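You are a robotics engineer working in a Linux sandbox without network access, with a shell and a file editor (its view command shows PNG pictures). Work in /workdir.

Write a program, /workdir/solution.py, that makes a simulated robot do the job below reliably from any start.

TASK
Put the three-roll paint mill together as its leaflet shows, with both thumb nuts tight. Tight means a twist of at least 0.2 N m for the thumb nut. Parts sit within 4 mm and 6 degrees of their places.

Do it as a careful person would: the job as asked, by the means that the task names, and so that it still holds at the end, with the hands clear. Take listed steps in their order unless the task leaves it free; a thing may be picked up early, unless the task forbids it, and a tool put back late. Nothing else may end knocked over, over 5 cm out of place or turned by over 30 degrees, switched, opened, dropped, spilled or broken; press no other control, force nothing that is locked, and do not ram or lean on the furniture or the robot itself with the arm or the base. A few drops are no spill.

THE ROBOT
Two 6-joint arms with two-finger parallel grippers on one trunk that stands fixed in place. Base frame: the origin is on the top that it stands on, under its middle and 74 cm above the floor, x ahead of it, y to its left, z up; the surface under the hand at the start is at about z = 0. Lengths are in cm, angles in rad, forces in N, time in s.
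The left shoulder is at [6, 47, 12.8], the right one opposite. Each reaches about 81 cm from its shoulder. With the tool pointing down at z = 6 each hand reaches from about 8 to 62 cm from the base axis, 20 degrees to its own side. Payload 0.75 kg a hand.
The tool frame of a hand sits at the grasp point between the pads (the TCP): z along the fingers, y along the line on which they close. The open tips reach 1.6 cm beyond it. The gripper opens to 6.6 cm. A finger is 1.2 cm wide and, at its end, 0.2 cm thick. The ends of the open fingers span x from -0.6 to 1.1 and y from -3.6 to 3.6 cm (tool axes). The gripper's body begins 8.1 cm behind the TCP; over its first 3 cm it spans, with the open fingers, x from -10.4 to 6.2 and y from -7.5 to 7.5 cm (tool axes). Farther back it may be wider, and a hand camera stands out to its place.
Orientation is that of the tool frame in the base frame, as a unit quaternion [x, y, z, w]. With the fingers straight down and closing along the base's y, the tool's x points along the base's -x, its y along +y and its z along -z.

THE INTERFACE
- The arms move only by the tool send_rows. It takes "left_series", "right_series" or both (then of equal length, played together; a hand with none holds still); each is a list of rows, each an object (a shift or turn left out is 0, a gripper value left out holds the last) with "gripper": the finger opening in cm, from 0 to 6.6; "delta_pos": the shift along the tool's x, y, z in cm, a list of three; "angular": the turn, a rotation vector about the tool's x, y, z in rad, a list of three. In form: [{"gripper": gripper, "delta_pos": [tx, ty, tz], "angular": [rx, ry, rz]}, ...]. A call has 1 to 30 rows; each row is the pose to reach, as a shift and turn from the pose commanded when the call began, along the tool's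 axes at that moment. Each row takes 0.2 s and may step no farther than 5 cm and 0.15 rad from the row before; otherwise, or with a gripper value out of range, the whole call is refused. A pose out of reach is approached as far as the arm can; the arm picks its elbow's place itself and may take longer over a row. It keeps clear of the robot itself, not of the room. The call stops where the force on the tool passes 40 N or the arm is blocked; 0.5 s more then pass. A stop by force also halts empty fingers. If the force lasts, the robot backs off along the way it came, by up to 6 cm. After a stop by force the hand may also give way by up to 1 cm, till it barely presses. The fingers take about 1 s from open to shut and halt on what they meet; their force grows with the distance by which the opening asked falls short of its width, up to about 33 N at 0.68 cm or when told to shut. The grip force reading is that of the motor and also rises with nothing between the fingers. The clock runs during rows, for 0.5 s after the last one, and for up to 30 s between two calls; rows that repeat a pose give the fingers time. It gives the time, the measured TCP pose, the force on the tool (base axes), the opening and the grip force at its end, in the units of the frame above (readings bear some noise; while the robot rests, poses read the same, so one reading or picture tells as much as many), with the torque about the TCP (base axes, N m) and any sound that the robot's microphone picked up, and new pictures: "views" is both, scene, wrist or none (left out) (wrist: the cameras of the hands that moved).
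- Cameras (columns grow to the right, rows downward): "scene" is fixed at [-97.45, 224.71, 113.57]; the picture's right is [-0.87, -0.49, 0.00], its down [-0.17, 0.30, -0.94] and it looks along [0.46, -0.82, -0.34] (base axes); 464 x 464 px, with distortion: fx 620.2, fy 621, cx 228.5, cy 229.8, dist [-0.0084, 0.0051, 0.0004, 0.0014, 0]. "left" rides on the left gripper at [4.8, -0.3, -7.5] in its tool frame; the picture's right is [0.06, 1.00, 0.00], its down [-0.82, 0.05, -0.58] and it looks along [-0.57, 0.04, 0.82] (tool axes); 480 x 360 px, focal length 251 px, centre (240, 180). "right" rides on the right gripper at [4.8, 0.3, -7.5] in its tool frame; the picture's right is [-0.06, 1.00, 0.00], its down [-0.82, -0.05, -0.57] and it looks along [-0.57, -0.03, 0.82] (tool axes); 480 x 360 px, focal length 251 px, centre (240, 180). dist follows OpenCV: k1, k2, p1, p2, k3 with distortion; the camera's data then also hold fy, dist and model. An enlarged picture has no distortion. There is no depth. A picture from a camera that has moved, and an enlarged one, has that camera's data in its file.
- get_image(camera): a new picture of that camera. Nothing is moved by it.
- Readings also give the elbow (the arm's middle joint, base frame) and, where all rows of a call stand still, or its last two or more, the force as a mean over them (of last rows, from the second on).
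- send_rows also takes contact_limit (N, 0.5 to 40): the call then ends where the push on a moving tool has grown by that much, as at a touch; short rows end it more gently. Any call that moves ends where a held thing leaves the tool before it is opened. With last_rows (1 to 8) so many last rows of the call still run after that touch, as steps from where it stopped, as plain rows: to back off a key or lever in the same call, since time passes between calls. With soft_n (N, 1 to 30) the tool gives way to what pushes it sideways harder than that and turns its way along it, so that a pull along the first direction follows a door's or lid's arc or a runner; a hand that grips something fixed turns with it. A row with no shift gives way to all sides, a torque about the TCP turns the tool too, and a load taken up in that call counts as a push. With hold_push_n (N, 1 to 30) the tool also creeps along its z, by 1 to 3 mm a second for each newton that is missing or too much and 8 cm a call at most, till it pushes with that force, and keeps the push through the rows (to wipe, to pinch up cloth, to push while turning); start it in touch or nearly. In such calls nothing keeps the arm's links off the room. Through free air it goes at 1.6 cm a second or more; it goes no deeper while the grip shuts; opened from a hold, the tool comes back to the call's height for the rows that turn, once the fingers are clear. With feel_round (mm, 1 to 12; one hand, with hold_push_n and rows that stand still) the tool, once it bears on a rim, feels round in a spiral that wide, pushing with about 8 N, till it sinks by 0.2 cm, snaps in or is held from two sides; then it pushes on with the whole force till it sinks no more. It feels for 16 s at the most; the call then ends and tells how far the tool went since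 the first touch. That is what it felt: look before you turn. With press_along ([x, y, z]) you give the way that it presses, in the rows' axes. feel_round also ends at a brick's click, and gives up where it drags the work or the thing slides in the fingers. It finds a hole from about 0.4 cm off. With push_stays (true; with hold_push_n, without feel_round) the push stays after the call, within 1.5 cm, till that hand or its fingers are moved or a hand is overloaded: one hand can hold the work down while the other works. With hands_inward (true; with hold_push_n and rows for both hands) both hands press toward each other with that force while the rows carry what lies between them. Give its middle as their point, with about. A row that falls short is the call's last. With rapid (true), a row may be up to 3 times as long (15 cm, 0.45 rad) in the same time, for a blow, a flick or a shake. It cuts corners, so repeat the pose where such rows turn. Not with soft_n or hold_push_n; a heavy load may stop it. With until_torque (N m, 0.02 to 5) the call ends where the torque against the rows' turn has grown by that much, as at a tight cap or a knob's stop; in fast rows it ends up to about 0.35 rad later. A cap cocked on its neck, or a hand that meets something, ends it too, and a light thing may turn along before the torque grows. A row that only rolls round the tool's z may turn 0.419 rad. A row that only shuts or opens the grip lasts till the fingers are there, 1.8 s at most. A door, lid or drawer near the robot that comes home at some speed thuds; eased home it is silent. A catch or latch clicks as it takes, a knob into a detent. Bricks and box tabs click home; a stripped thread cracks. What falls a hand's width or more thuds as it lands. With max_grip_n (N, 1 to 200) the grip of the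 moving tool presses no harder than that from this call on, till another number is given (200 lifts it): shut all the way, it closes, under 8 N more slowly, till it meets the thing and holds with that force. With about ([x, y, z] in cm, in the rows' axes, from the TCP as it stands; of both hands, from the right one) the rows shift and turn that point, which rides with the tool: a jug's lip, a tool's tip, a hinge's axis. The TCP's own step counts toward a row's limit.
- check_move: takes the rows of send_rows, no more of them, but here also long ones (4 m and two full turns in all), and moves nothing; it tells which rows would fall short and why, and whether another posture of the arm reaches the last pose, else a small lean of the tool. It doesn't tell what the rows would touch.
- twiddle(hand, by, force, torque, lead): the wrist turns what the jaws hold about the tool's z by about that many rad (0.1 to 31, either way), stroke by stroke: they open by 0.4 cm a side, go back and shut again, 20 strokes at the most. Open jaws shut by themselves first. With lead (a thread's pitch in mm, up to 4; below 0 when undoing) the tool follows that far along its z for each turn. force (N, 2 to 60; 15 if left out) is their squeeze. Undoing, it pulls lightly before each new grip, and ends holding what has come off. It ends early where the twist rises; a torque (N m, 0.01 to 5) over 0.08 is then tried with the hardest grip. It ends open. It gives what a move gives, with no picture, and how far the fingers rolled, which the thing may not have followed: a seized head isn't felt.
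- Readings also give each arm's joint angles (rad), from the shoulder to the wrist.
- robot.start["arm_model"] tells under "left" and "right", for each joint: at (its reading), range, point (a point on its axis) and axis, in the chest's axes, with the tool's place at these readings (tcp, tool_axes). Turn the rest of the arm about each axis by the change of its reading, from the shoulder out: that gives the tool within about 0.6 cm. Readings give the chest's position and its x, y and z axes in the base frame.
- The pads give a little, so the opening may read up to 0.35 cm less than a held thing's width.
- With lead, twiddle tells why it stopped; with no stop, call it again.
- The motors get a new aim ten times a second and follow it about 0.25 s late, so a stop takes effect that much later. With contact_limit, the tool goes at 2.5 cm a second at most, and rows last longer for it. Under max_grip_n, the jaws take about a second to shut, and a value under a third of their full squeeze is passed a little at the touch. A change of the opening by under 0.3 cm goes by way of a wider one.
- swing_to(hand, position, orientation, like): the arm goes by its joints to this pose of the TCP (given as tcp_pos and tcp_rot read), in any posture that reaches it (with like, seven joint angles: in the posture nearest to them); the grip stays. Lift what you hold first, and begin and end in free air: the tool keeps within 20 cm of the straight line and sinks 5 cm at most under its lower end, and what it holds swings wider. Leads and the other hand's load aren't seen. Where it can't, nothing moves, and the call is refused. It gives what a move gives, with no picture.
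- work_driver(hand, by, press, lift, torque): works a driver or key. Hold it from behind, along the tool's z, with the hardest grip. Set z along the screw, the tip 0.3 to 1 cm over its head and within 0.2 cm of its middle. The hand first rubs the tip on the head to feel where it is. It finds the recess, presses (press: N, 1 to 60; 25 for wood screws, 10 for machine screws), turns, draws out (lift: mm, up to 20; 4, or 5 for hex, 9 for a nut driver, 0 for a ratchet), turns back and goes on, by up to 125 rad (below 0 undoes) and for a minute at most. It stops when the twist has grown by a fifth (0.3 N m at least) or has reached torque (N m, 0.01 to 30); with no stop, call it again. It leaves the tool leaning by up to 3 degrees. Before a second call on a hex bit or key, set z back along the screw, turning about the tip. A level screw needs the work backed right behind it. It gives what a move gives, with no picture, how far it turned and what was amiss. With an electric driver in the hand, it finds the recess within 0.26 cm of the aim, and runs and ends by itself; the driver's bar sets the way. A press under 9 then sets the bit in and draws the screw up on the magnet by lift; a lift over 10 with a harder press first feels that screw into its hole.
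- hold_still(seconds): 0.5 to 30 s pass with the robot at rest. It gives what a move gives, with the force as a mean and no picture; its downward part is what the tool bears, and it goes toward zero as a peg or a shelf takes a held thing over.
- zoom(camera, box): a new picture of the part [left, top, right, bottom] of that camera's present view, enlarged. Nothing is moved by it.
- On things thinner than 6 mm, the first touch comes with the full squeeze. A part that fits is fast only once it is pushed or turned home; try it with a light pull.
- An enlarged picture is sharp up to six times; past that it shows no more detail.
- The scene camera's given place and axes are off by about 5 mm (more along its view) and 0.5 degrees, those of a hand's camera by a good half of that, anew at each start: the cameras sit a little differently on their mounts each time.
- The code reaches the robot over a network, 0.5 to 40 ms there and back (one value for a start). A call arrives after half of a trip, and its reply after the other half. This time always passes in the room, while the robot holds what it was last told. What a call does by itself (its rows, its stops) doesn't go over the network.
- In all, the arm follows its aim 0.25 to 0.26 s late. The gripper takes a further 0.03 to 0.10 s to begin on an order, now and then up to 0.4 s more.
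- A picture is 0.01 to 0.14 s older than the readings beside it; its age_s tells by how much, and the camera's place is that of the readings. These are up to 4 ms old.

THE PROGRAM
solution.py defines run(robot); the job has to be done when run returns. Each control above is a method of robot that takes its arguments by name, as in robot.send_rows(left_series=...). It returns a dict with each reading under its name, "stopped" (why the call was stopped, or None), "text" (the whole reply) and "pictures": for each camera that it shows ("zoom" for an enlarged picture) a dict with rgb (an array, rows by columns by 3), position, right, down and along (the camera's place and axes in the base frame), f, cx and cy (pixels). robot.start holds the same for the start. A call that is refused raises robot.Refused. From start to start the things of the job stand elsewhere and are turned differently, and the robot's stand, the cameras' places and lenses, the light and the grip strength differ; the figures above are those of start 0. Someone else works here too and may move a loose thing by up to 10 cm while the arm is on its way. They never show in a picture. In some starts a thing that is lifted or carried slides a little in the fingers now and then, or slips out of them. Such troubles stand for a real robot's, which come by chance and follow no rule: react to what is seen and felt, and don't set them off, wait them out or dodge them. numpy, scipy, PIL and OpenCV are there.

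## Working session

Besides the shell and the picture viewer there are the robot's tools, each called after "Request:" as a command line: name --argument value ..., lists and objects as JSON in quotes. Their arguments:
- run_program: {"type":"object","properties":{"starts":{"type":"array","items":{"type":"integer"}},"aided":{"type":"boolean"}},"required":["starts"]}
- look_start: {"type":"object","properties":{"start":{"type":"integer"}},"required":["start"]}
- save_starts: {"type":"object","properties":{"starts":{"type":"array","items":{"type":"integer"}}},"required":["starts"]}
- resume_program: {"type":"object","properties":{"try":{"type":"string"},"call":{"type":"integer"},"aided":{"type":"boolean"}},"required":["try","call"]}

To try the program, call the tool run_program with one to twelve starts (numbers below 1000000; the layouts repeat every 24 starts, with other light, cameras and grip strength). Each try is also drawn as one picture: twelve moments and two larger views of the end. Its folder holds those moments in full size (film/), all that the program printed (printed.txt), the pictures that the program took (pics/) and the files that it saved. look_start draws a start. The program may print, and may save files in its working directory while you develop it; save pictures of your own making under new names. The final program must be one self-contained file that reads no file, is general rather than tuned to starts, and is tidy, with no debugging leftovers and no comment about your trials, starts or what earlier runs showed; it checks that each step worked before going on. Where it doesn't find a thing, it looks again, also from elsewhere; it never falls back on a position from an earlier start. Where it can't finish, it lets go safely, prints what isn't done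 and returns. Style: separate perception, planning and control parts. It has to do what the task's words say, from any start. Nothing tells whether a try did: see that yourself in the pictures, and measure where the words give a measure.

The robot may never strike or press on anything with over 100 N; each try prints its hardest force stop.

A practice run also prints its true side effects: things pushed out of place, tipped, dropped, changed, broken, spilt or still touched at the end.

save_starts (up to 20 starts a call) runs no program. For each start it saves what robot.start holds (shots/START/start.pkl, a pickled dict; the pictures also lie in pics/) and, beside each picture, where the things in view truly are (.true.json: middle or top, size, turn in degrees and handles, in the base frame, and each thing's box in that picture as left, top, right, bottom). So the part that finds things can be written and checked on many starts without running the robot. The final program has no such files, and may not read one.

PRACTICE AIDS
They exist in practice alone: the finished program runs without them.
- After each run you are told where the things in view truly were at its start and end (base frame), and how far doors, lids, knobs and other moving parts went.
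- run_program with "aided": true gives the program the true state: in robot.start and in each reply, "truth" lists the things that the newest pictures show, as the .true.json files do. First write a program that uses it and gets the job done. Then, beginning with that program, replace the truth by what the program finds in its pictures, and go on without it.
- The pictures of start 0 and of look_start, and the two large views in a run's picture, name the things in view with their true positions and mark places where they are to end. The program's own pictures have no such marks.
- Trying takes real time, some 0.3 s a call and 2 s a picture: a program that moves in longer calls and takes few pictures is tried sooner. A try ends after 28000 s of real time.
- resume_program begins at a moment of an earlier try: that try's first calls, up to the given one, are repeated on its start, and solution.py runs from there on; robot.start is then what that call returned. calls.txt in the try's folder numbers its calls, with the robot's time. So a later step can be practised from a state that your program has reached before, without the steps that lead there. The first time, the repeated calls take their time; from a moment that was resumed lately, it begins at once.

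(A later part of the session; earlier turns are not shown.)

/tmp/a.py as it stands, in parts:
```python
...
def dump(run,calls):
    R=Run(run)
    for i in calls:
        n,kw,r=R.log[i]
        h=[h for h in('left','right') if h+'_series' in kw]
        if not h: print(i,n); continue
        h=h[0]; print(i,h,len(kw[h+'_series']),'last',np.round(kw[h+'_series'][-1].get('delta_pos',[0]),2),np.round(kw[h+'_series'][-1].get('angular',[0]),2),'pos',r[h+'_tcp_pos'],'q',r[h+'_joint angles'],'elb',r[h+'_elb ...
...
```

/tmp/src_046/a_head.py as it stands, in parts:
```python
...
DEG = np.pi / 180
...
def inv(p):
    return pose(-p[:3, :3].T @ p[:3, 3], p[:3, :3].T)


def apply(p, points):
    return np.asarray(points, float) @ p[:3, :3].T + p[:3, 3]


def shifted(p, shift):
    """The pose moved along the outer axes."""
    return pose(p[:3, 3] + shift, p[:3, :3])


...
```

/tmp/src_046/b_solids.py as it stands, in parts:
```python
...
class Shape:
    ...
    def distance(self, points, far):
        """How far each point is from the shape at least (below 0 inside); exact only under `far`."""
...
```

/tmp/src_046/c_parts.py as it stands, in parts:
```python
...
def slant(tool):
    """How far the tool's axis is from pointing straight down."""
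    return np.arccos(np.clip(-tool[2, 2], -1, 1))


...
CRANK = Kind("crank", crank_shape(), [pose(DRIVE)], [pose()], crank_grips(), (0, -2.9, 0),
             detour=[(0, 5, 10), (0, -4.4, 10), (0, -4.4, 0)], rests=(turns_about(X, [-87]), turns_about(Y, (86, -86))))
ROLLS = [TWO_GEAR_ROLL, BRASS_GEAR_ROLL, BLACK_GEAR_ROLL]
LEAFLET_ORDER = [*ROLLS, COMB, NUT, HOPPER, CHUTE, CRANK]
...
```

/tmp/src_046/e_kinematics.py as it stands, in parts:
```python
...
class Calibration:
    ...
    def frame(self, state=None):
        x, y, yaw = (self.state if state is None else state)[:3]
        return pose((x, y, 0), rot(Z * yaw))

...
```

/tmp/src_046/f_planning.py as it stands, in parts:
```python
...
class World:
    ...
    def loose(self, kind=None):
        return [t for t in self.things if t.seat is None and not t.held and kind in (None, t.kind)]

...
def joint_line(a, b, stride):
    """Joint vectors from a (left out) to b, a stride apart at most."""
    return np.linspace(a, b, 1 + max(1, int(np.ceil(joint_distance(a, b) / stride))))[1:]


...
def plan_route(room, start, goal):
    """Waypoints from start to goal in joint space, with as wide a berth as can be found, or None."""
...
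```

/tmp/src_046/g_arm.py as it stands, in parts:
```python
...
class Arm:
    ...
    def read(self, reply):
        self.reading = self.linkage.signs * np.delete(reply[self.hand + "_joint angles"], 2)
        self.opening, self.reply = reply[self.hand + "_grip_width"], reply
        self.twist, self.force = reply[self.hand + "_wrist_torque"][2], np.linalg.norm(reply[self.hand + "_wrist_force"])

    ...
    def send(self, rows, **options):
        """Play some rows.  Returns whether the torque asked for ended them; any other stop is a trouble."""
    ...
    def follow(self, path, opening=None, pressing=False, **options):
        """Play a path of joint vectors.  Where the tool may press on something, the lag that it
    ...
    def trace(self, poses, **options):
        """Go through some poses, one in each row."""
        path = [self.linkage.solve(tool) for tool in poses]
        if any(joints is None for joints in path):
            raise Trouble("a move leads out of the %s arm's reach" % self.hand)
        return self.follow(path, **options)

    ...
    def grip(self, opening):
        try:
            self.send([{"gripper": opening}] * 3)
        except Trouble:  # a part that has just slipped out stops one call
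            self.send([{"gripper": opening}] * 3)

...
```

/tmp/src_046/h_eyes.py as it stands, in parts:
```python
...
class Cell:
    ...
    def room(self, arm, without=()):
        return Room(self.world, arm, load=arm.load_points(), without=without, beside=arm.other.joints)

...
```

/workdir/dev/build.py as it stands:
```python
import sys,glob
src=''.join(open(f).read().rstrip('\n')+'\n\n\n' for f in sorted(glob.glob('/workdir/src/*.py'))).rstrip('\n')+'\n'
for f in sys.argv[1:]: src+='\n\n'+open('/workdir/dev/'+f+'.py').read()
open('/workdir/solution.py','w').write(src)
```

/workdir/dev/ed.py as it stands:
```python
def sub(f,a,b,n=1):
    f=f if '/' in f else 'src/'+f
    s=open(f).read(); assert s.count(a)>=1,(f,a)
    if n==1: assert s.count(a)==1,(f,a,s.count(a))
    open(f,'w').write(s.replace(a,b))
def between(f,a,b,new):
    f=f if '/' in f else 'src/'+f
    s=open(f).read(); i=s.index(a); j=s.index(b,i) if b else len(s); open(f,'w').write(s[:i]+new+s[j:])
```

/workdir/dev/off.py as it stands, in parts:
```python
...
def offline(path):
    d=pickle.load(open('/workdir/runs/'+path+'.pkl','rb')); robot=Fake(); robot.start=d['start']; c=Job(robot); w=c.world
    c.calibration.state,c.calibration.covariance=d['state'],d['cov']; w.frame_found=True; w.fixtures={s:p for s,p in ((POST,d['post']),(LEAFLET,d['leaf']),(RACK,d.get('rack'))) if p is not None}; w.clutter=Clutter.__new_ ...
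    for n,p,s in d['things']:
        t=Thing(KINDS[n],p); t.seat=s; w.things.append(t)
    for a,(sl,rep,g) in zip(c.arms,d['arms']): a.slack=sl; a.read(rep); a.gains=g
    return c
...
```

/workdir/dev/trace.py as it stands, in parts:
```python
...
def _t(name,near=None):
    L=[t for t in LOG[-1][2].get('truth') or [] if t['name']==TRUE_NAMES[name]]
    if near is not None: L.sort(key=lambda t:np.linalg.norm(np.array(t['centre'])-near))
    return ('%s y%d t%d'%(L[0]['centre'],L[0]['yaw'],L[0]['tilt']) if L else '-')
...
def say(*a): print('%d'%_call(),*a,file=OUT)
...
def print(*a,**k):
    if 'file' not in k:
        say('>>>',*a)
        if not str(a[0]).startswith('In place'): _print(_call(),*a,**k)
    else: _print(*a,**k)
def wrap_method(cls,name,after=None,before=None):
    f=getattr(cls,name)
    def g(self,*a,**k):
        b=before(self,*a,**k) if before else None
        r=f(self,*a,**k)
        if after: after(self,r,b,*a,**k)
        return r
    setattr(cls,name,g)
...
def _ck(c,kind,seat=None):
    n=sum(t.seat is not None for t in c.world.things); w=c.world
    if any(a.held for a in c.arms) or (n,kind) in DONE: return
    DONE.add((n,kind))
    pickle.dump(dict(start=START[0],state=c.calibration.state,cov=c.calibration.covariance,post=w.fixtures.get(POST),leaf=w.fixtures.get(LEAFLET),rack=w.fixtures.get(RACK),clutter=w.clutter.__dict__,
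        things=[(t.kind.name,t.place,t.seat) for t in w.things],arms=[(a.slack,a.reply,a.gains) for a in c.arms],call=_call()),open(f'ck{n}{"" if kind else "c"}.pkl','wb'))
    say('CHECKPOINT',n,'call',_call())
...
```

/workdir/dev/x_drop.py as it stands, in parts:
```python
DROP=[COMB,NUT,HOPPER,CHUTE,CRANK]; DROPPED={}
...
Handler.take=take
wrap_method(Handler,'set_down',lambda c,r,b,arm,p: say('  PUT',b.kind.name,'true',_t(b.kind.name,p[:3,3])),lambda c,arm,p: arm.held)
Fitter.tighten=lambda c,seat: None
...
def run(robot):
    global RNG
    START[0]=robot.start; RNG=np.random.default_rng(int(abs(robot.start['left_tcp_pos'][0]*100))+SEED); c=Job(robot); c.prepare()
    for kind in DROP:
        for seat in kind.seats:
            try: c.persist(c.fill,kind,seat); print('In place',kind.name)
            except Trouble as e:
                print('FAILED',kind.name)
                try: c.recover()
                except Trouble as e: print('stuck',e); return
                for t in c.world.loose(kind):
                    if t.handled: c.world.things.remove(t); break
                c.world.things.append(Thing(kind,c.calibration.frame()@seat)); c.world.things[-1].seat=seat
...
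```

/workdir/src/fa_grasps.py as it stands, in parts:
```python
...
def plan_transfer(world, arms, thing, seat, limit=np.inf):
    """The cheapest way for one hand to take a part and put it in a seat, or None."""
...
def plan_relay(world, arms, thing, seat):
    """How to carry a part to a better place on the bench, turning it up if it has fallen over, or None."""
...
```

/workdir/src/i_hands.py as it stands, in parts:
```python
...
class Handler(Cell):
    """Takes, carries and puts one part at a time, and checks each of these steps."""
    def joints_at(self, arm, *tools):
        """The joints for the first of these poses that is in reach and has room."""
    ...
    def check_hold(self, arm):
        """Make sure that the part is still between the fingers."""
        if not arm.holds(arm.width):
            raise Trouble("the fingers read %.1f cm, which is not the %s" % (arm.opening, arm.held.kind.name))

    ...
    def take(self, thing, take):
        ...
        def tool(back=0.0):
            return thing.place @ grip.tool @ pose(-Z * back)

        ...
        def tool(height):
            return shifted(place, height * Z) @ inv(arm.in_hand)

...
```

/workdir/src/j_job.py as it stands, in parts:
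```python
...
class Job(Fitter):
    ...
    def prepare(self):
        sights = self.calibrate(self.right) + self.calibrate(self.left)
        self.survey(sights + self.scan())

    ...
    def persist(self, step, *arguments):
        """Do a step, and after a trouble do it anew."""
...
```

View /tmp/m0.png

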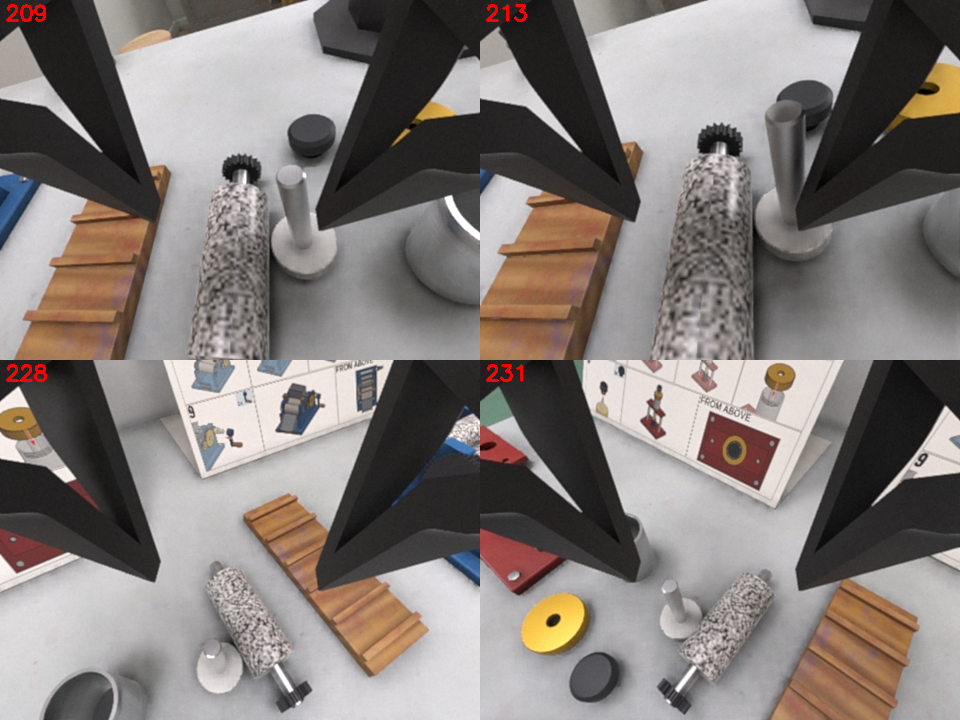

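```bash
cd /workdir && cat src/da_search.py
```

```text
# ======================================================================================
# Perception: finding things on the bench
# ======================================================================================

CELL = 0.4


def blur(image, sigma):
    return cv2.GaussianBlur(image, (0, 0), sigma)


def ramp(values, low, high):
    return np.clip((values - low) / (high - low), 0, 1)


def disc(radius):
    return cv2.getStructuringElement(cv2.MORPH_ELLIPSE, (2 * int(radius) + 1,) * 2)


def materials_of(view, pixels_per_cm):
    """For each of the materials up to PAPER, how much each pixel looks like it, from 0 to 1.

    Against the bench, sheet steel is a little bluer, and granite and paper are a little warmer."""
    soft = blur(view.raw, 1.1)
    tint, brightness = looks(soft)[..., 0], soft.mean(2)
    green = (2 * soft[..., 1] - soft[..., 0] - soft[..., 2]) / (soft.sum(2) + soft[..., 1] + 40)
    light, grain = looks(view.raw)[..., 1], max(1.0, pixels_per_cm / 9)
    rough = blur(cv2.medianBlur(np.abs(blur(light, 0.5 * grain) - blur(light, 1.5 * grain)), 5), grain)
    grey, lit, warm = ramp(np.abs(tint), 0.14, 0.09), ramp(brightness, 55, 85), ramp(tint, -0.12, -0.24)
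    bench = ramp(np.abs(tint), 0.022, 0.012) * ramp(rough, 0.03, 0.015) * lit
    speckled = grey * lit * ramp(tint, 0.02, 0.005) * ramp(rough, 0.015, 0.035)
    return [bench, ramp(tint, 0.14, 0.26), warm * ramp(green, 0.01, 0.04),
            grey * ramp(tint, 0.014, 0.028) * ramp(brightness, 25, 45),
            cv2.morphologyEx(speckled, cv2.MORPH_OPEN, disc(0.8 * pixels_per_cm)), grey * ramp(brightness, 105, 70),
            warm * ramp(green, 0.04, 0.01), 1 - bench]


class Sight:
    """The views of a hand's camera from one posture.  Its pose follows the calibration."""

    def __init__(self, hand, reading, calibration, view):
        self.hand, self.reading, self.calibration, self.views = hand, reading, calibration, [view]

    def camera(self, state=None):
        return self.calibration.camera(self.hand, self.reading, state)

    def placed(self, scene):
        """A scene in the camera's axes."""
        inward = inv(self.camera())
        return [(shape, inward @ place) for shape, place in scene]

    def materials(self):
        return materials_of(self.views[0], self.views[0].f / (self.camera()[2, 3] + 2))

    def agreement(self, shape, place, others):
        """How well the materials suit a shape at a pose in the camera, from -1 to 1, and the
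        share of the shape that is in view.  Its main material must not go on beyond its outline."""
        view = self.views[0]
        corners = view.project(apply(place, shape.corners))
        low, high = corners.min(0) - 7, corners.max(0) + 7
        pixels = np.stack(np.meshgrid(*np.linspace(low, high, 44).T), -1)
        rays = view.rays(pixels).reshape(-1, 3)
        depth, material = (a.reshape(44, 44) for a in cast_scene([(shape, place)], rays)[:2])
        other_depth = cast_scene(others, rays)[0].reshape(44, 44)
        shown = view.holds(pixels) & (depth < other_depth + 0.5)
        size = 1 + 2 * np.round(66 / (high - low)[::-1]).astype(int)
        inner = ndimage.minimum_filter(material, size) == ndimage.maximum_filter(material, size)
        parts = [read_at(self.materials[m], pixels)[shown & inner & (material == m)] for m in range(BLUE, STEEL)]
        weights = np.sqrt([len(part) for part in parts])
        fits = [2 * part.mean() - 1 if len(part) else 0 for part in parts]
        outside = view.holds(pixels) & inner & np.isinf(depth) & np.isinf(other_depth)
        outside &= ndimage.maximum_filter(np.isfinite(depth), 2 * size + 3)
        main = BLUE + weights.argmax()
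        spill = (main != PAPER) * read_at(self.materials[main], pixels)[outside].sum() / (outside.sum() + 1)
        return (weights @ fits / (weights.sum() + 1e-9) - 2 * max(0, spill - 0.1),
                shown.sum() / max(1, np.isfinite(depth).sum()))


class Chart:
    """A part of the bench as several sights show it, seen from straight above.

    Only a thing's true height brings the sights into agreement, so drawings on the leaflet do
    not pass for parts.  What the known `scene` hides or accounts for is left out."""

    def __init__(self, sights, area, scene, cell=CELL):
        self.cells = np.stack(np.meshgrid(*(np.arange(*span, cell) for span in area), indexing="ij"), -1)
        self.sights, self.layers = [], {}
        for sight in sights:
            rays = sight.views[0].rays(sight.views[0].grid(3))
            depth, material, _ = cast_scene(sight.placed(scene), rays.reshape(-1, 3))
            depth = cv2.erode(np.minimum(depth, 1e3).reshape(rays.shape[:2]).astype(np.float32), disc(1))
            self.sights.append((sight, depth, material.reshape(depth.shape)))

    def level(self, height):
        """For each sight: where it has the cells of a level, how steeply it looks down on them
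        (0 where they are out of view), and how far behind them the known scene lies."""
        points = np.dstack([self.cells, np.full(self.cells.shape[:2], height)])
        for sight, depth, known in self.sights:
            view, inward = sight.views[0], inv(sight.camera())
            seen = apply(inward, points)
            pixels = view.project(seen)
            steepness = np.maximum(-unit(seen) @ inward[:3, 2], 0) * view.holds(pixels) * (seen[..., 2] > 5)
            yield sight, known, pixels, steepness, read_at(depth, pixels / 3) - seen[..., 2]

    def layer(self, material, height):
        """The mean share of a material at a level.  It fades where no sight has a say."""
        if (material, height) not in self.layers:
            total, weight = 0, 0.02
            for sight, known, pixels, steepness, behind in self.level(height):
                due = cv2.dilate((known == material).astype(np.float32), disc(1))
                say = steepness ** 4 * (behind > -0.5)
                total = total + say * read_at(sight.materials[material], pixels) * (1 - read_at(due, pixels / 3))
                weight = weight + say
            self.layers[material, height] = (total / weight).astype(np.float32)
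        return self.layers[material, height]

    def peaks(self, stencil, count, least=0.25):
        """The places where the chart is most like a stencil: pairs of likeness and pose."""
        scores = np.zeros((len(stencil.yaws), *self.cells.shape[:2]), np.float32)
        for key, (points, weights) in stencil.groups.items():
            for score, yaw in zip(scores, stencil.yaws):
                index = np.round(points @ rot(Z * yaw)[:2, :2].T / CELL).astype(int)
                reach = np.abs(index).max(0)
                kernel = np.zeros(2 * reach + 1, np.float32)
                np.add.at(kernel, tuple((index + reach).T), weights)
                score += cv2.filter2D(self.layer(*key), -1, kernel, borderType=cv2.BORDER_CONSTANT)
        found = []
        while len(found) < count and scores.max() > least:
            k, i, j = np.unravel_index(scores.argmax(), scores.shape)
            found.append((scores[k, i, j], pose((*self.cells[i, j], 0), rot(Z * stencil.yaws[k])) @ stencil.rest))
            apart = np.linalg.norm(self.cells - self.cells[i, j], axis=2) > stencil.size
            scores[np.abs(wrap(stencil.yaws - stencil.yaws[k])) < 0.9] *= apart
        return found


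def resting(shape, rotation=None):
    """The pose of a shape that is turned so and lies on the bench, with its middle over the origin."""
    place = pose(rotation=rotation) @ pose(-shape.centre)
    return shifted(place, -Z * apply(place, shape.corners)[:, 2].min())


class Stencil:
    """What a shape at rest shows from above: its materials at their heights, weighted so that a
    perfect match sums to 1, and a margin in which its main material has to end."""

    MARGIN = 1.2

    def __init__(self, shape, rotation=None, lift=0.0, yaws=range(0, 360, 10)):
        self.rest = shifted(resting(shape, rotation), lift * Z)
        extent = np.abs(apply(self.rest, shape.corners)).max(0)
        self.yaws, self.size = np.array(yaws) * DEG, max(2.0, 0.7 * extent[:2].max())
        cells = np.stack(np.meshgrid(*(np.arange(-e, e, CELL / 2) for e in extent[:2] + self.MARGIN)), -1)
        eye, inward = Z * 1e4, inv(self.rest)
        rays = (np.dstack([cells, np.zeros(cells.shape[:2])]) - eye).reshape(-1, 3) @ inward[:3, :3].T
        depth, material = (a.reshape(cells.shape[:2]) for a in shape.cast(apply(inward, eye), rays)[:2])
        step = max(1.0, round(extent[2] / 5))
        height = np.round(eye[2] * (1 - np.minimum(depth, 1)) / step) * step
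        roots = np.sqrt([(material == m).sum() * (TABLE < m < STEEL) for m in range(HOLE + 1)])
        distance, nearest = ndimage.distance_transform_edt(material != roots.argmax(), CELL / 2, return_indices=True)
        margin = (material == TABLE) & (distance > 0.3) & (distance < self.MARGIN)
        weights = ((roots > 0) / np.maximum(roots, 1))[material] / roots.sum() - 0.7 * margin / margin.sum()
        keys = np.dstack([np.where(margin, roots.argmax(), material), np.where(margin, height[tuple(nearest)], height)])
        self.groups = {}
        for key in np.unique(keys[weights != 0], axis=0):
            chosen = (keys == key).all(2) & (weights != 0)
            self.groups[int(key[0]), key[1]] = cells[chosen], weights[chosen]


class Clutter:
    """Whatever else stands on the bench: the columns of space that no sight shows to be empty."""

    STEP, LOW, TOP = 0.8, 7, 24

    def __init__(self, sights, area, scene):
        chart = Chart(sights, area, scene, self.STEP)
        bare = {sight: cv2.erode(blur(sight.materials[TABLE], 1.0), disc(2)) for sight in sights}
        columns = [np.ones(chart.cells.shape[:2], bool)]
        for height in np.arange(self.STEP, self.TOP, self.STEP):
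            empty, filled = 0, 0
            for sight, _, pixels, steepness, behind in chart.level(height):
                has_say, is_bare = (steepness > 0.4) & (behind > 500), read_at(bare[sight], pixels) > 0.5
                empty, filled = empty + (has_say & is_bare), filled + (has_say & ~is_bare)
            columns.append(columns[-1] & (filled >= 2) & (filled > 4 * empty))
        solid = np.dstack([columns[1], *columns[1:], np.zeros_like(columns[0])])
        solid[0, 0, 0] = True
        self.field = self.STEP * (ndimage.distance_transform_edt(~solid) - ndimage.distance_transform_edt(solid))
        self.corner = np.append(chart.cells[0, 0], 0)

    def distance(self, points):
        """How far points are from the clutter.  Low down, shadows and the blur round known things
        swell it, so there it counts for less."""
        index = (points - self.corner) / self.STEP
        inner = index.clip(0, np.array(self.field.shape) - 1)
        distance = ndimage.map_coordinates(self.field, inner.T, order=1) + self.STEP * np.linalg.norm(index - inner, axis=1)
        return np.where(points[:, 2] < self.LOW, distance + 1.5, distance + 0.5)


class Finding:
    """Where a shape seems to be; merit runs from 0 to 1."""

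    def __init__(self, merit, place, shape=None):
        self.merit, self.place, self.shape = merit, place, shape

    def __gt__(self, other):
        return self.merit > other.merit


def examine(sights, shape, place, doubt, scene, most=3):
    """Fit a shape near a pose in the sights that show it best."""
    ranked = []
    for sight in sights:
        camera, view = sight.camera(), sight.views[0]
        centre = apply(inv(camera) @ place, shape.centre)
        if centre[2] > 5 and view.holds(view.project(apply(inv(camera) @ place, shape.corners))).mean() > 0.3:
            shown = sight.agreement(shape, inv(camera) @ place, sight.placed(scene))[1]
            ranked.append((shown ** 2 * max(0.1, -unit(centre) @ camera[2, :3]) / np.linalg.norm(centre), sight))
    merits, places, weights = [], [], []
    for weight, sight in sorted(ranked, key=lambda entry: -entry[0])[:most]:
        camera, others = sight.camera(), sight.placed(scene)
        fit = seek_shape(shape, inv(camera) @ place, doubt, sight.views, others)
        agreement, shown = sight.agreement(shape, fit.place, others)
        merits.append(fit.score * max(agreement, 0) * min(1, 2 * shown))
        places.append(to_step(inv(place) @ camera @ fit.place))
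        weights.append(weight + 1e-9)
    if not merits:
        return Finding(0.0, place)
    step = np.average(places, 0, np.multiply(weights, np.square(merits) + 1e-6))
    return Finding(np.average(merits, weights=weights), place @ to_pose(step), shape)


class Pattern:
    """How to look for a shape: the merit that a finding needs, the ways in which the shape may
    rest, and how far it may be from these."""

    def __init__(self, shape, least, doubt, *stencils):
        self.shape, self.least, self.doubt = shape, least, doubt
        self.stencils = [Stencil(shape, **options) for options in stencils or [{}]]

    def examine(self, sights, place, scene):
        return examine(sights, self.shape, place, turned_about_centre(self.doubt, self.shape, place), scene)

    def search(self, sights, area, scene, hints=(), count=6):
        """The best place for the shape in an area of the bench or at some hinted poses, or None."""
        chart = Chart(sights, area, scene)
        peaks = sorted((peak for s in self.stencils for peak in chart.peaks(s, count)), key=lambda peak: -peak[0])
        places = [place for likeness, place in peaks[:2 * count] if likeness > 0.6 * peaks[0][0]]
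        best = Finding(0.0, None)
        for place in [*hints, *places]:
            best = max(best, self.examine(sights, place, scene))
        if best.merit > 0:
            best = max(best, self.examine(sights, best.place, scene))
        return best if best.merit > self.least else None


def turned_about_centre(doubt, shape, place):
    """A covariance given about a shape's middle and along the bench's axes, in the shape's own axes."""
    return carry(doubt, pose(shape.centre, place[:3, :3].T))


def around(point, reach):
    return [(middle - reach, middle + reach) for middle in point[:2]]


# Parts are sought in this order, so that a roll with more gears can't pass for one with fewer.
ON_BENCH = spread((0.5, 0.5, 0.15), (1, 1, 5))
PATTERNS = {CRANK: Pattern(CRANK_ON_POST, 0.25, ON_BENCH),
            **{kind: Pattern(kind.shape, 0.15, spread(0.5, 5), {"lift": -0.3}, {"lift": 0.8}) for kind in ROLLS},
            **{kind: Pattern(kind.shape, 0.25, ON_BENCH) for kind in (CHUTE, HOPPER, COMB)},
            NUT: Pattern(NUT.shape, 0.4, ON_BENCH, {"yaws": [0]})}
FALLEN_PATTERNS = {kind: Pattern(kind.shape, 0.25, spread((0.5, 0.5, 0.15), (3, 3, 10)),
                                 *({"rotation": rest[:3, :3]} for rests in kind.rests for rest in rests if rest[2, 2] < 0.9))
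                   for kind in (COMB, NUT, HOPPER, CRANK)}
RACK_PATTERN = Pattern(RACK, 0.3, ON_BENCH, {"yaws": range(0, 180, 10)})
FRAME_PATTERN = Pattern(FRAME, 0.3, spread(1.0, 5))
BOARD_PATTERN = Pattern(BOARD, 0.4, spread((2, 2, 0.3), (0.5, 1, 5)), *({"yaws": [yaw]} for yaw in (-7, 0, 7)))
```

```bash
cd /workdir && cat > /tmp/a8.py <<'E'
exec(open('/workdir/dev/off.py').read())
import glob
np.set_printoptions(linewidth=200)
for run in ['044_start14','045_start17','045_start19','044_start7','041_start5']:
    c=offline(run+'/ck0c'); cl=c.world.clutter
    solid=cl.field<0; H=(solid*np.arange(solid.shape[2])).max(2)*0.8
    xs=cl.corner[0]+0.8*np.arange(solid.shape[0]); ys=cl.corner[1]+0.8*np.arange(solid.shape[1])
    i=(xs>28.5)&(xs<36.5); j=(ys>29)&(ys<39)
    print(run,'frame',c.calibration.frame()[:2,3],'y',ys[j].round(1))
    for x,row in zip(xs[i],H[i]): print('%5.1f'%x,' '.join('%4.1f'%v if v else '   .' for v in row[j]))
E
python3 /tmp/a8.py; grep -h '"piston"' -A12 shots/14/pics/*scene*.true.json 2>/dev/null | head -30; python3 - <<'E'
import json,glob
for f in glob.glob('/workdir/shots/14/pics/*.true.json')[:1]:
    d=json.load(open(f)); 
    for t in (d if isinstance(d,list) else d.get('things',[])):
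        if t['name'] in ('piston','steel barrel','palm knob','brass screw cap'): print(t)
E
```

```text
044_start14 frame [33.13 -3.73] y [29.2 30.  30.8 31.6 32.4 33.2 34.  34.8 35.6 36.4 37.2 38.  38.8]
 28.8    .    .    .    .    .    .    .    .    .    .    .    .    .
 29.6    .    .    .    .  4.0  8.8    .    .    .    .    .    .    .
 30.4    .    .    .  2.4  2.4  0.8  3.2  3.2    .    .    .    .    .
 31.2    .    .    . 10.4    .    .    .  4.8    .    .    .    .    .
 32.0    .    .    . 10.4  8.8    .    .  3.2    .    .    .    .    .
 32.8    .    .    .  3.2  7.2    .    .  1.6    .    .    .    .    .
 33.6    .    .    .  3.2  3.2    .    .  0.8    .    .    .    .    .
 34.4    .    .    .    .    .    .    .    .    .    .    .    .    .
 35.2    .    .    .    .    .    .    .    .    .    .    .    .    .
 36.0    .    .    .    .    .    .    .    .    .    .    .    .    .
045_start17 frame [33.25 -4.03] y [29.2 30.  30.8 31.6 32.4 33.2 34.  34.8 35.6 36.4 37.2 38.  38.8]
 28.8    .    .    .    .    .    .    .    .    .    .    .    .    .
 29.6    .    .    .    .    .    .    .    .    .    .    .    .    .
 30.4    .    .  4.8  5.6  6.4  4.8    .    .    .    .    .    .    .
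 31.2    .    .  4.0  4.8  3.2  3.2  4.8    .    .    .    .    .  1.6
 32.0    .    .  3.2  4.0  1.6  1.6  3.2    .    .    .    .    .    .
 32.8    .    .  1.6  2.4    .    .  2.4    .    .    .    .    .    .
 33.6    .    .  0.8  1.6    .  2.4  0.8    .    .    .    .    .    .
 34.4    .    .    .    .    .    .    .    .    .    .    .    .    .
 35.2    .    .    .    .    .    .    .    .    .    .    .    .  5.6
 36.0    .    .    .    .    .    .    .    .    .    .    .    .    .
045_start19 frame [33.12 -4.14] y [29.2 30.  30.8 31.6 32.4 33.2 34.  34.8 35.6 36.4 37.2 38.  38.8]
 28.8    .    .    .    .    .    .    .    .    .    .    .    .    .
 29.6    .    .    .    .    .    .    .    .    .    .    .    .    .
 30.4    .    .  5.6  4.8  4.8  4.0    .    .    .    .    .    .  2.4
 31.2    .    .  4.8  9.6  0.8  3.2  4.0    .    .    .    .    .  1.6
 32.0    .  1.6  3.2  8.8  2.4    .  4.0    .    .    .    .  1.6    .
 32.8    .  1.6  2.4  8.0  0.8    .  3.2    .    .    .    .  0.8    .
 33.6    .  0.8  1.6  3.2    .  4.8  1.6    .    .    .    .    .    .
 34.4    .    .  0.8  1.6  1.6  0.8    .    .    .    .    .    .    .
 35.2    .    .    .    .    .    .    .    .    .    .    .    .  6.4
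 36.0    .    .    .    .    .    .    .    .    .    .    .    .    .
044_start7 frame [33.26 -3.86] y [29.2 30.  30.8 31.6 32.4 33.2 34.  34.8 35.6 36.4 37.2 38.  38.8]
 28.8    .    .    .    .    .    .    .    .    .    .    .    .    .
 29.6    .    .    .    . 11.2    .    .    .    .    .    .    .    .
 30.4    .    .  4.0  5.6 11.2  9.6  6.4    .    .    .    .    .  2.4
 31.2    .    .  3.2  2.4  9.6 10.4  4.8  3.2    .    .    .    .  1.6
 32.0    .    .  2.4  2.4  2.4  8.8    .  2.4    .    .    .    .    .
 32.8    .    .  1.6  7.2  8.0  7.2  2.4  1.6    .    .    .    .    .
 33.6    .    .  0.8  1.6  0.8  4.0  1.6    .    .    .    .    .    .
 34.4    .    .    .  0.8    .  0.8    .    .    .    .    .    .  6.4
 35.2    .    .    .    .    .    .    .    .    .    .    .    .  2.4
 36.0    .    .    .    .    .    .    .    .    .    .    .    .    .
041_start5 frame [33.66 -3.74] y [29.2 30.  30.8 31.6 32.4 33.2 34.  34.8 35.6 36.4 37.2 38.  38.8]
 28.8    .    .    .    .    .    .    .    .    .    .    .    .    .
 29.6    .    .    .    .    .    .    .    .    .    .    .    .    .
 30.4    .    .    .    .  5.6  5.6    .    .    .    .    .    .    .
 31.2    .    .    .  5.6  3.2  4.8  4.0    .    .    .    .    .    .
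 32.0    .    .  2.4  4.0  5.6  3.2  9.6  4.0    .    .    .    .  3.2
 32.8    .    .  1.6  3.2  8.8    .  1.6  3.2    .    .    .    .    .
 33.6    .    .  0.8  2.4  7.2  0.8    .  1.6    .    .    .    .    .
 34.4    .    .    .  1.6  2.4  2.4  1.6    .    .    .    .    .    .
 35.2    .    .    .    .    .  0.8    .    .    .    .    .    .    .
 36.0    .    .    .    .    .    .    .    .    .    .    .    .    .
{"time_s": 0.0, "things": [{"name": "two-gear roll", "centre": [48.7, 13.1, 2.3], "size": [15.4, 5.3, 5.3], "yaw": 86.0, "tilt": 3, "foot_top_z": [-0.8, 5.3], "box": [81, 206, 113, 235]}, {"name": "brass-gear roll", "centre": [18.2, 10.7, 2.3], "size": [14.3, 5.3, 5.3], "yaw": -67.0, "tilt": 8, "foot_top_z": [-1.1, 5.6], "box": [166, 285, 215, 345]}, {"name": "black-gear roll", "centre": [33.4, 28.5, 2.0], "size": [14.3, 4.0, 4.0], "yaw": -1.0, "tilt": 154, "foot_top_z": [-0.7, 4.7], "box": [68, 276, 90, 304]}, {"name": "bearing comb", "centre": [28.8, -26.3, 1.9], "size": [1.6, 11.2, 3.8], "yaw": 59.0, "tilt": 0, "foot_top_z": [0.0, 3.8], "box": [290, 175, 301, 220]}, {"name": "bearing comb", "centre": [42.6, -22.7, 1.9], "size": [1.6, 11.2, 3.8], "yaw": -178.0, "tilt": 0, "foot_top_z": [0.0, 3.8], "box": [231, 149, 269, 175]}, {"name": "steel hopper", "centre": [6.9, -24.9, 2.0], "size": [13.0, 4.6, 4.0], "yaw": 117.0, "tilt": 0, "foot_top_z": [0.0, 4.0], "box": [327, 251, 363, 302]}, {"name": "steel apron chute", "centre": [42.0, -39.5, 0.9], "size": [13.2, 7.8, 1.8], "yaw": 150.0, "tilt": 0, "foot_top_z": [0.0, 1.8], "box": [294, 127, 326, 155]}, {"name": "roll mill crank", "centre": [33.4, -34.0, 5.1], "size": [6.4, 2.2, 4.8], "yaw": 90.0, "tilt": 90, "foot_top_z": [1.9, 8.4], "box": [304, 155, 321, 172]}, {"name": "thumb nut", "centre": [48.3, -24.9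, 0.8], "size": [2.6, 2.6, 1.5], "yaw": 60.0, "tilt": 0, "foot_top_z": [0.0, 1.5], "box": [241, 133, 252, 144]}, {"name": "thumb nut", "centre": [18.3, -15.1, 0.8], "size": [2.6, 2.6, 1.5], "yaw": -158.0, "tilt": 0, "foot_top_z": [0.0, 1.5], "box": [275, 253, 286, 264]}, {"name": "leaflet", "centre": [63.8, 0.8, 13.3], "size": [42.0, 19.3, 26.5], "yaw": -92.0, "tilt": 0, "foot_top_z": [0.0, 26.5], "box": [4, 27, 218, 215]}, {"name": "piston", "centre": [32.4, 32.5, 4.1], "size": [3.9, 3.9, 8.2], "yaw": -90.0, "tilt": 0, "foot_top_z": [0.0, 8.2]}, {"name": "steel barrel", "centre": [33.4, 40.5, 3.1], "size": [4.6, 4.6, 6.2], "yaw": -90.0, "tilt": 0, "foot_top_z": [0.0, 6.2], "box": [23, 319, 52, 343]}, {"name": "brass screw cap", "centre": [24.4, 41.0, 0.8], "size": [5.6, 5.6, 1.5], "yaw": 90.0, "tilt": 0, "foot_top_z": [0.0, 1.5], "box": [45, 356, 58, 380]}]}
{'name': 'piston', 'centre': [32.4, 32.5, 4.1], 'size': [3.9, 3.9, 8.2], 'yaw': -90.0, 'tilt': 0, 'foot_top_z': [0.0, 8.2]}
{'name': 'steel barrel', 'centre': [33.4, 40.5, 3.1], 'size': [4.6, 4.6, 6.2], 'yaw': -90.0, 'tilt': 0, 'foot_top_z': [0.0, 6.2], 'box': [23, 319, 52, 343]}
{'name': 'brass screw cap', 'centre': [24.4, 41.0, 0.8], 'size': [5.6, 5.6, 1.5], 'yaw': 90.0, 'tilt': 0, 'foot_top_z': [0.0, 1.5], 'box': [45, 356, 58, 380]}
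```

```bash
cd /workdir && cat > /tmp/a9.py <<'E'
exec(open('/workdir/dev/off.py').read())
for f in sorted(glob.glob('runs/04[1245]*/ck0c.pkl')):
    run=f.split('/')[1]; c=offline(run+'/ck0c'); cl=c.world.clutter
    solid=cl.field<0; H=(solid*np.arange(solid.shape[2])).max(2)*0.8
    xs=cl.corner[0]+0.8*np.arange(solid.shape[0]); ys=cl.corner[1]+0.8*np.arange(solid.shape[1])
    lab,n=ndimage.label(H>=5.5,np.ones((3,3))); out=[]
    for k in range(1,n+1):
        i,j=np.nonzero(lab==k); p=np.array([xs[i].mean(),ys[j].mean()])
        near=min((t.kind.shape.distance(apply(inv(t.place),np.column_stack([xs[i],ys[j],np.full(len(i),2.)])),9).min(),t.kind.name[:5]) for t in c.world.things)
        if near[0]<5: out.append('(%d,%d n%d h%d %s %.1f)'%(*p,len(i),H[i,j].max(),near[1],near[0]))
    print(run,*out)
E
python3 /tmp/a9.py
```

```text
041_start10 (31,32 n6 h9 two-g 3.1) (55,36 n220 h10 two-g 4.2)
041_start15
041_start4 (62,-61 n295 h23 apron 2.0) (59,10 n4 h10 black 2.6)
041_start5 (45,-19 n1 h5 hoppe 0.7)
042_start11
042_start6 (28,11 n1 h6 brass 1.0)
042_start7
042_start8
044_start12 (44,-52 n1 h5 beari 4.1)
044_start13
044_start14 (22,34 n17 h10 black 2.6) (29,33 n1 h8 black 1.9) (32,32 n4 h10 black 0.4)
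044_start7 (25,12 n1 h5 brass 0.2)
045_start17 (56,36 n235 h13 black 3.6)
045_start18
045_start19 (56,36 n224 h14 black 1.7)
045_start27
```

```bash
cd /workdir && cat > /tmp/e.py <<'E'
exec(open('dev/ed.py').read())
between('da_search.py','''        solid = np.dstack([columns[1]''','class Finding','''        self.field = self.distances(np.dstack([columns[1], *columns[1:], np.zeros_like(columns[0])]))
        self.corner = np.append(chart.cells[0, 0], 0)

    def distances(self, solid):
        """How far each cell is from the solid ones.  Shadows and the blur round known things make low
        columns too, so these count for less."""
        def signed(solid):
            solid[0, 0, 0] = True
            return self.STEP * (ndimage.distance_transform_edt(~solid) - ndimage.distance_transform_edt(solid))

        low = np.arange(solid.shape[2]) * self.STEP < self.LOW
        return np.minimum(signed(solid & solid[..., [low.sum()]]), signed(solid) + low) + 0.5

    def distance(self, points):
        """How far points are from the clutter."""
        index = (points - self.corner) / self.STEP
        inner = index.clip(0, np.array(self.field.shape) - 1)
        beyond = self.STEP * np.linalg.norm(index - inner, axis=1)
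        return ndimage.map_coordinates(self.field, inner.T, order=1) + beyond


''')
for f in ('dev/off.py','dev/trace.py'):
    sub(f,"w.clutter.__dict__=d['clutter']","w.clutter.__dict__=d['clutter']; w.clutter.field=w.clutter.field if d.get('v2') else w.clutter.distances(w.clutter.field<0)")
sub('dev/trace.py',"pickle.dump(dict(start","pickle.dump(dict(v2=1,start")
E
python3 /tmp/e.py; cat > /tmp/b1.py <<'E'
exec(open('/workdir/dev/off.py').read())
for run,n in (('044_start14',2),('045_start19',2),('045_start17',2),('041_start10',0),('041_start4',2),('041_start4',8)):
    c=offline(run+'/ck%d'%n); w=c.world; kind,seat=c.pending[n]; th=w.loose(kind)[0]
    t=plan_transfer(w,c.arms,th,seat)
    if t: k=t.take; print(run,kind.name,k.arm.hand,'slant %d'%(slant(th.place@k.grip.tool)/DEG),apply(k.grip.tool,(0.4,0,1.6)).round(1),k.opening,round(k.cost,2),np.round(k.way_out,1).tolist(),(th.place@k.grip.tool)[:3,2].round(2))
    else: r=plan_relay(w,c.arms,th,seat); print(run,'relay',r and (r.take.cost,apply(r.take.grip.tool,(0.4,0,1.6)).round(1)))
    print('   was',os.popen("grep -m1 'TAKE %s' runs/%s/trace.txt"%(kind.name,run)).read().strip()[:130])
E
python3 /tmp/b1.py
```

```text
044_start14 black-gear roll left slant 33 [ 0.3  0.5 -0.6] 5.4 1.0 [[0.0, 0.0, 11.0]] [-0.26  0.49 -0.83]
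   was 205 TAKE black-gear roll left slant 15 at [-0.18  0.3  -0.68] open 6.0 cost 0.8 out [[-1.1, -1.0, 0.3], [-1.1, -1.0, 13.0]]
045_start19 black-gear roll left slant 0 [ 0.   0.3 -0.7] 6.0 0.0 [[0.0, 0.0, 5.0]] [ 0.  0. -1.]
   was 179 TAKE black-gear roll left slant 0 at [ 0.   0.3 -0.7] open 6.0 cost 0.0 out [[0.0, 0.0, 5.0]]
045_start17 black-gear roll left slant 1 [ 0.   0.3 -0.7] 6.0 0.0 [[0.0, 0.0, 5.0]] [-0.02 -0.01 -1.  ]
   was 194 TAKE black-gear roll left slant 1 at [ 0.   0.3 -0.7] open 6.0 cost 0.0 out [[0.0, 0.0, 5.0]]
041_start10 two-gear roll left slant 3 [ 0.   0.4 -0.7] 6.0 0.0 [[0.0, 0.0, 5.0]] [ 0.05 -0.01 -1.  ]
   was 122 TAKE two-gear roll left slant 3 at [ 0.   0.4 -0.7] open 6.0 cost 0.0 out [[0.0, 0.0, 5.0]]
041_start4 black-gear roll left slant 14 [ 0.2  0.3 -0.7] 5.4 0.2 [[0.0, 0.0, 5.0]] [ 0.26 -0.03 -0.97]
   was 225 TAKE black-gear roll left slant 14 at [ 0.18  0.3  -0.68] open 5.4 cost 0.3 out [[0.0, 0.0, 5.0]]
041_start4 apron chute right slant 0 [-3.8  4.4  0.2] 2.2800000000000002 0.0 [[0.0, 0.0, 5.0]] [ 0.01  0.   -1.  ]
   was 678 TAKE apron chute right slant 0 at [-3.8   4.36  0.2 ] open 2.2800000000000002 cost 0.0 out [[0.0, 0.0, 5.0]]
```

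```bash
cd /workdir && for d in runs/03[4-9]* runs/04[1-5]*; do [ -f $d/trace.txt ] && grep -h ">>> Trouble" $d/trace.txt | grep -v "no hand can" | sed "s|^|${d#runs/} |" | cut -c1-150; done | grep -i -E "slip|left the|leaves|fingers read|held" | head -30; awk '$1>=668 && $1<=720' runs/044_start14/trace.txt | grep -E "TAKE|Trouble|STOP|refind|SET" | cut -c1-220
```

```text
034_start0 415 >>> Trouble: the fingers read 0.0 cm, which is not the thumb nut
034_start10 86 >>> Trouble: the fingers read 0.0 cm, which is not the black-gear roll
034_start10 119 >>> Trouble: the right arm was stopped on its way: stopped in row 16 (right hand): the held thing left the tool; the commanded pose is
034_start15 500 >>> Trouble: the fingers read 0.0 cm, which is not the thumb nut
034_start15 540 >>> Trouble: the fingers read 0.0 cm, which is not the thumb nut
036_start10 469 >>> Trouble: stopped in row 2 (right hand): the held thing left the tool
036_start10 498 >>> Trouble: stopped in row 6 (left hand): the held thing left the tool
036_start10 695 >>> Trouble: stopped in row 9 (left hand): the held thing left the tool
036_start5 88 >>> Trouble: the fingers read 1.8 cm, which is not the two-gear roll
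036_start5 118 >>> Trouble: the fingers read 4.7 cm, which is not the two-gear roll
036_start5 156 >>> Trouble: the fingers read 4.7 cm, which is not the two-gear roll
036_start5 808 >>> Trouble: stopped in row 15 (right hand): the held thing left the tool
038_start10 600 >>> Trouble: stopped in row 11 (left hand): the held thing left the tool
038_start10 620 >>> Trouble: stopped in row 11 (left hand): the held thing left the tool
038_start10 641 >>> Trouble: stopped in row 19 (left hand): the held thing left the tool
038_start10 662 >>> Trouble: stopped in row 15 (left hand): the held thing left the tool
039_start10 594 >>> Trouble: the fingers read 0.0 cm, which is not the thumb nut
039_start10 595 >>> Trouble: stopped in row 2 (right hand): the held thing left the tool
041_start10 382 >>> Trouble: stopped in row 8 (right hand): the held thing left the tool
041_start10 457 >>> Trouble: the fingers read 0.0 cm, which is not the thumb nut
044_start14 678 >>> Trouble: stopped in row 12 (right hand): the held thing left the tool
678 >>> Trouble: stopped in row 12 (right hand): the held thing left the tool
689   refind hopper True [0, 0.72] [  4.34 -13.05   1.91] y-77 up [-1.  -0.   0.2] moved 10.0 true [4.5, -13.0, 1.8] y106 t78
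689 TAKE hopper right slant 48 at [ 0.25 -4.23  3.07] open 2.24 cost 0.0 out [[0.0, 0.0, 5.0]]
```

```bash
cd /workdir && for x in "034_start10 119" "036_start10 469" "036_start10 498" "036_start10 695" "036_start5 808" "038_start10 600" "038_start10 620" "038_start10 641" "039_start10 595" "041_start10 382" "041_start10 457" "044_start14 678"; do set -- $x; echo "$1 $2: $(awk -v c=$2 '$1<=c' runs/$1/trace.txt | grep TAKE | tail -1 | cut -c1-42) => $(awk -v c=$2 '$1>c' runs/$1/trace.txt | grep refind | head -1 | sed 's/  */ /g' | cut -c1-150)"; done
```

```text
034_start10 119: 99 TAKE black-gear roll right slant 0 at [ => 132 refind two-gear roll True m0.65 [42.36 26.3 2.32] y166 moved 0.3 true [43.0, 26.2, 2.3] y167 t69
036_start10 469: 438 TAKE thumb nut right slant 0 at [0.  0 => 482 refind thumb nut True m0.40 [30.31 2.28 13.52] y-114 moved 1.0 true [31.4, 1.6, 12.1] y-125 t0
036_start10 498: 482 TAKE thumb nut left slant 4 at [0.  0. => 510 refind thumb nut False m0.00 [30.71 1.54 15.01] y-112 moved 0.0 true [31.3, 1.6, 12.1] y-120 t0
036_start10 695: 572 TAKE thumb nut left slant 0 at [0.  0. => 
036_start5 808: 791 TAKE hopper right slant 0 at [0.  1.5  => 820 refind hopper True m0.25 [ 49.42 -17.99 2.24] y144 moved 11.6 true [49.3, -17.8, 1.8] y145 t78
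038_start10 600: 438 TAKE thumb nut right slant 0 at [0.  0 => 
038_start10 620: 438 TAKE thumb nut right slant 0 at [0.  0 => 
038_start10 641: 438 TAKE thumb nut right slant 0 at [0.  0 => 
039_start10 595: 575 TAKE thumb nut right slant 0 at [0.  0 => 607 refind thumb nut False m0.00 [ 24.71 -37.89 5.95] y-90 moved 0.0 true [23.4, -37.0, 1.2] y-116 t90
041_start10 382: 368 TAKE bearing comb right slant 0 at [-2 => 392 refind bearing comb True [0.58, 0.58] [ 32.46 -47.77 1.87] y-103 up [0. 0. 1.] moved 0.7 true [32.9, -48.2, 1.9] y-103 t0
041_start10 457: 440 TAKE thumb nut right slant 0 at [0.  0 => 471 refind thumb nut True [0.76, 0.76] [ 49.12 -29.75 0.81] y-89 up [0. 0. 1.] moved 0.4 true [49.7, -29.9, 0.8] y-103 t0
044_start14 678: 660 TAKE hopper right slant 0 at [ 0.  -1. => 689 refind hopper True [0, 0.72] [ 4.34 -13.05 1.91] y-77 up [-1. -0. 0.2] moved 10.0 true [4.5, -13.0, 1.8] y106 t78
```

```bash
cd /workdir && cat > /tmp/e.py <<'E'
exec(open('dev/ed.py').read())
between('dev/x_drop.py','DROP=[','wrap_method(Handler','''DROP=LEAFLET_ORDER; DROPPED={}
_bring=Handler.bring
def bring(c,arm,seat):
    thing=arm.held; k=thing.kind; n=sum(x.kind is k and x.seat is not None for x in c.world.things)
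    if k in DROP and (k,n) not in DROPPED and RNG.uniform()<(0.35 if k in ROLLS else 1 if k is CRANK else 0.7):
        lookouts = k.detour[:1] or [k.way_in + height * Z for height in (8, 6, 4, 2, 1)]
        goal=c.joints_at(arm,*[c.calibration.frame()@shifted(seat,s)@inv(arm.in_hand) for s in lookouts])
        route=plan_route(c.room(arm),arm.joints,goal); path=np.vstack([joint_line(a,b,3.0) for a,b in itertools.pairwise([arm.joints]+route)])
        share=RNG.uniform(0.05,SHARE); arm.follow(list(path[:1+int(share*len(path))])); DROPPED[k,n]=1
        arm.grip(min(6.6,arm.width+1.5)); arm.send([{}]*6); arm.grip(0)
        say('DROPPED',k.name,'share %.2f'%share,'from',(arm.tool@arm.in_hand)[:3,3],'true',_t(k.name,arm.tool[:3,3]))
        c.check_hold(arm)
    DROPPED[k,n]=1
    _bring(c,arm,seat)
Handler.bring=bring
SHARE=0.7
''')
sub('dev/x_drop.py','c.prepare()','c.prepare(); c.persist(c.clear_frame)')
sub('dev/x_drop.py','SEED=0','SEED=1')
E
python3 /tmp/e.py; python3 dev/build.py rec trace x_drop
```

```text
(no output)
```

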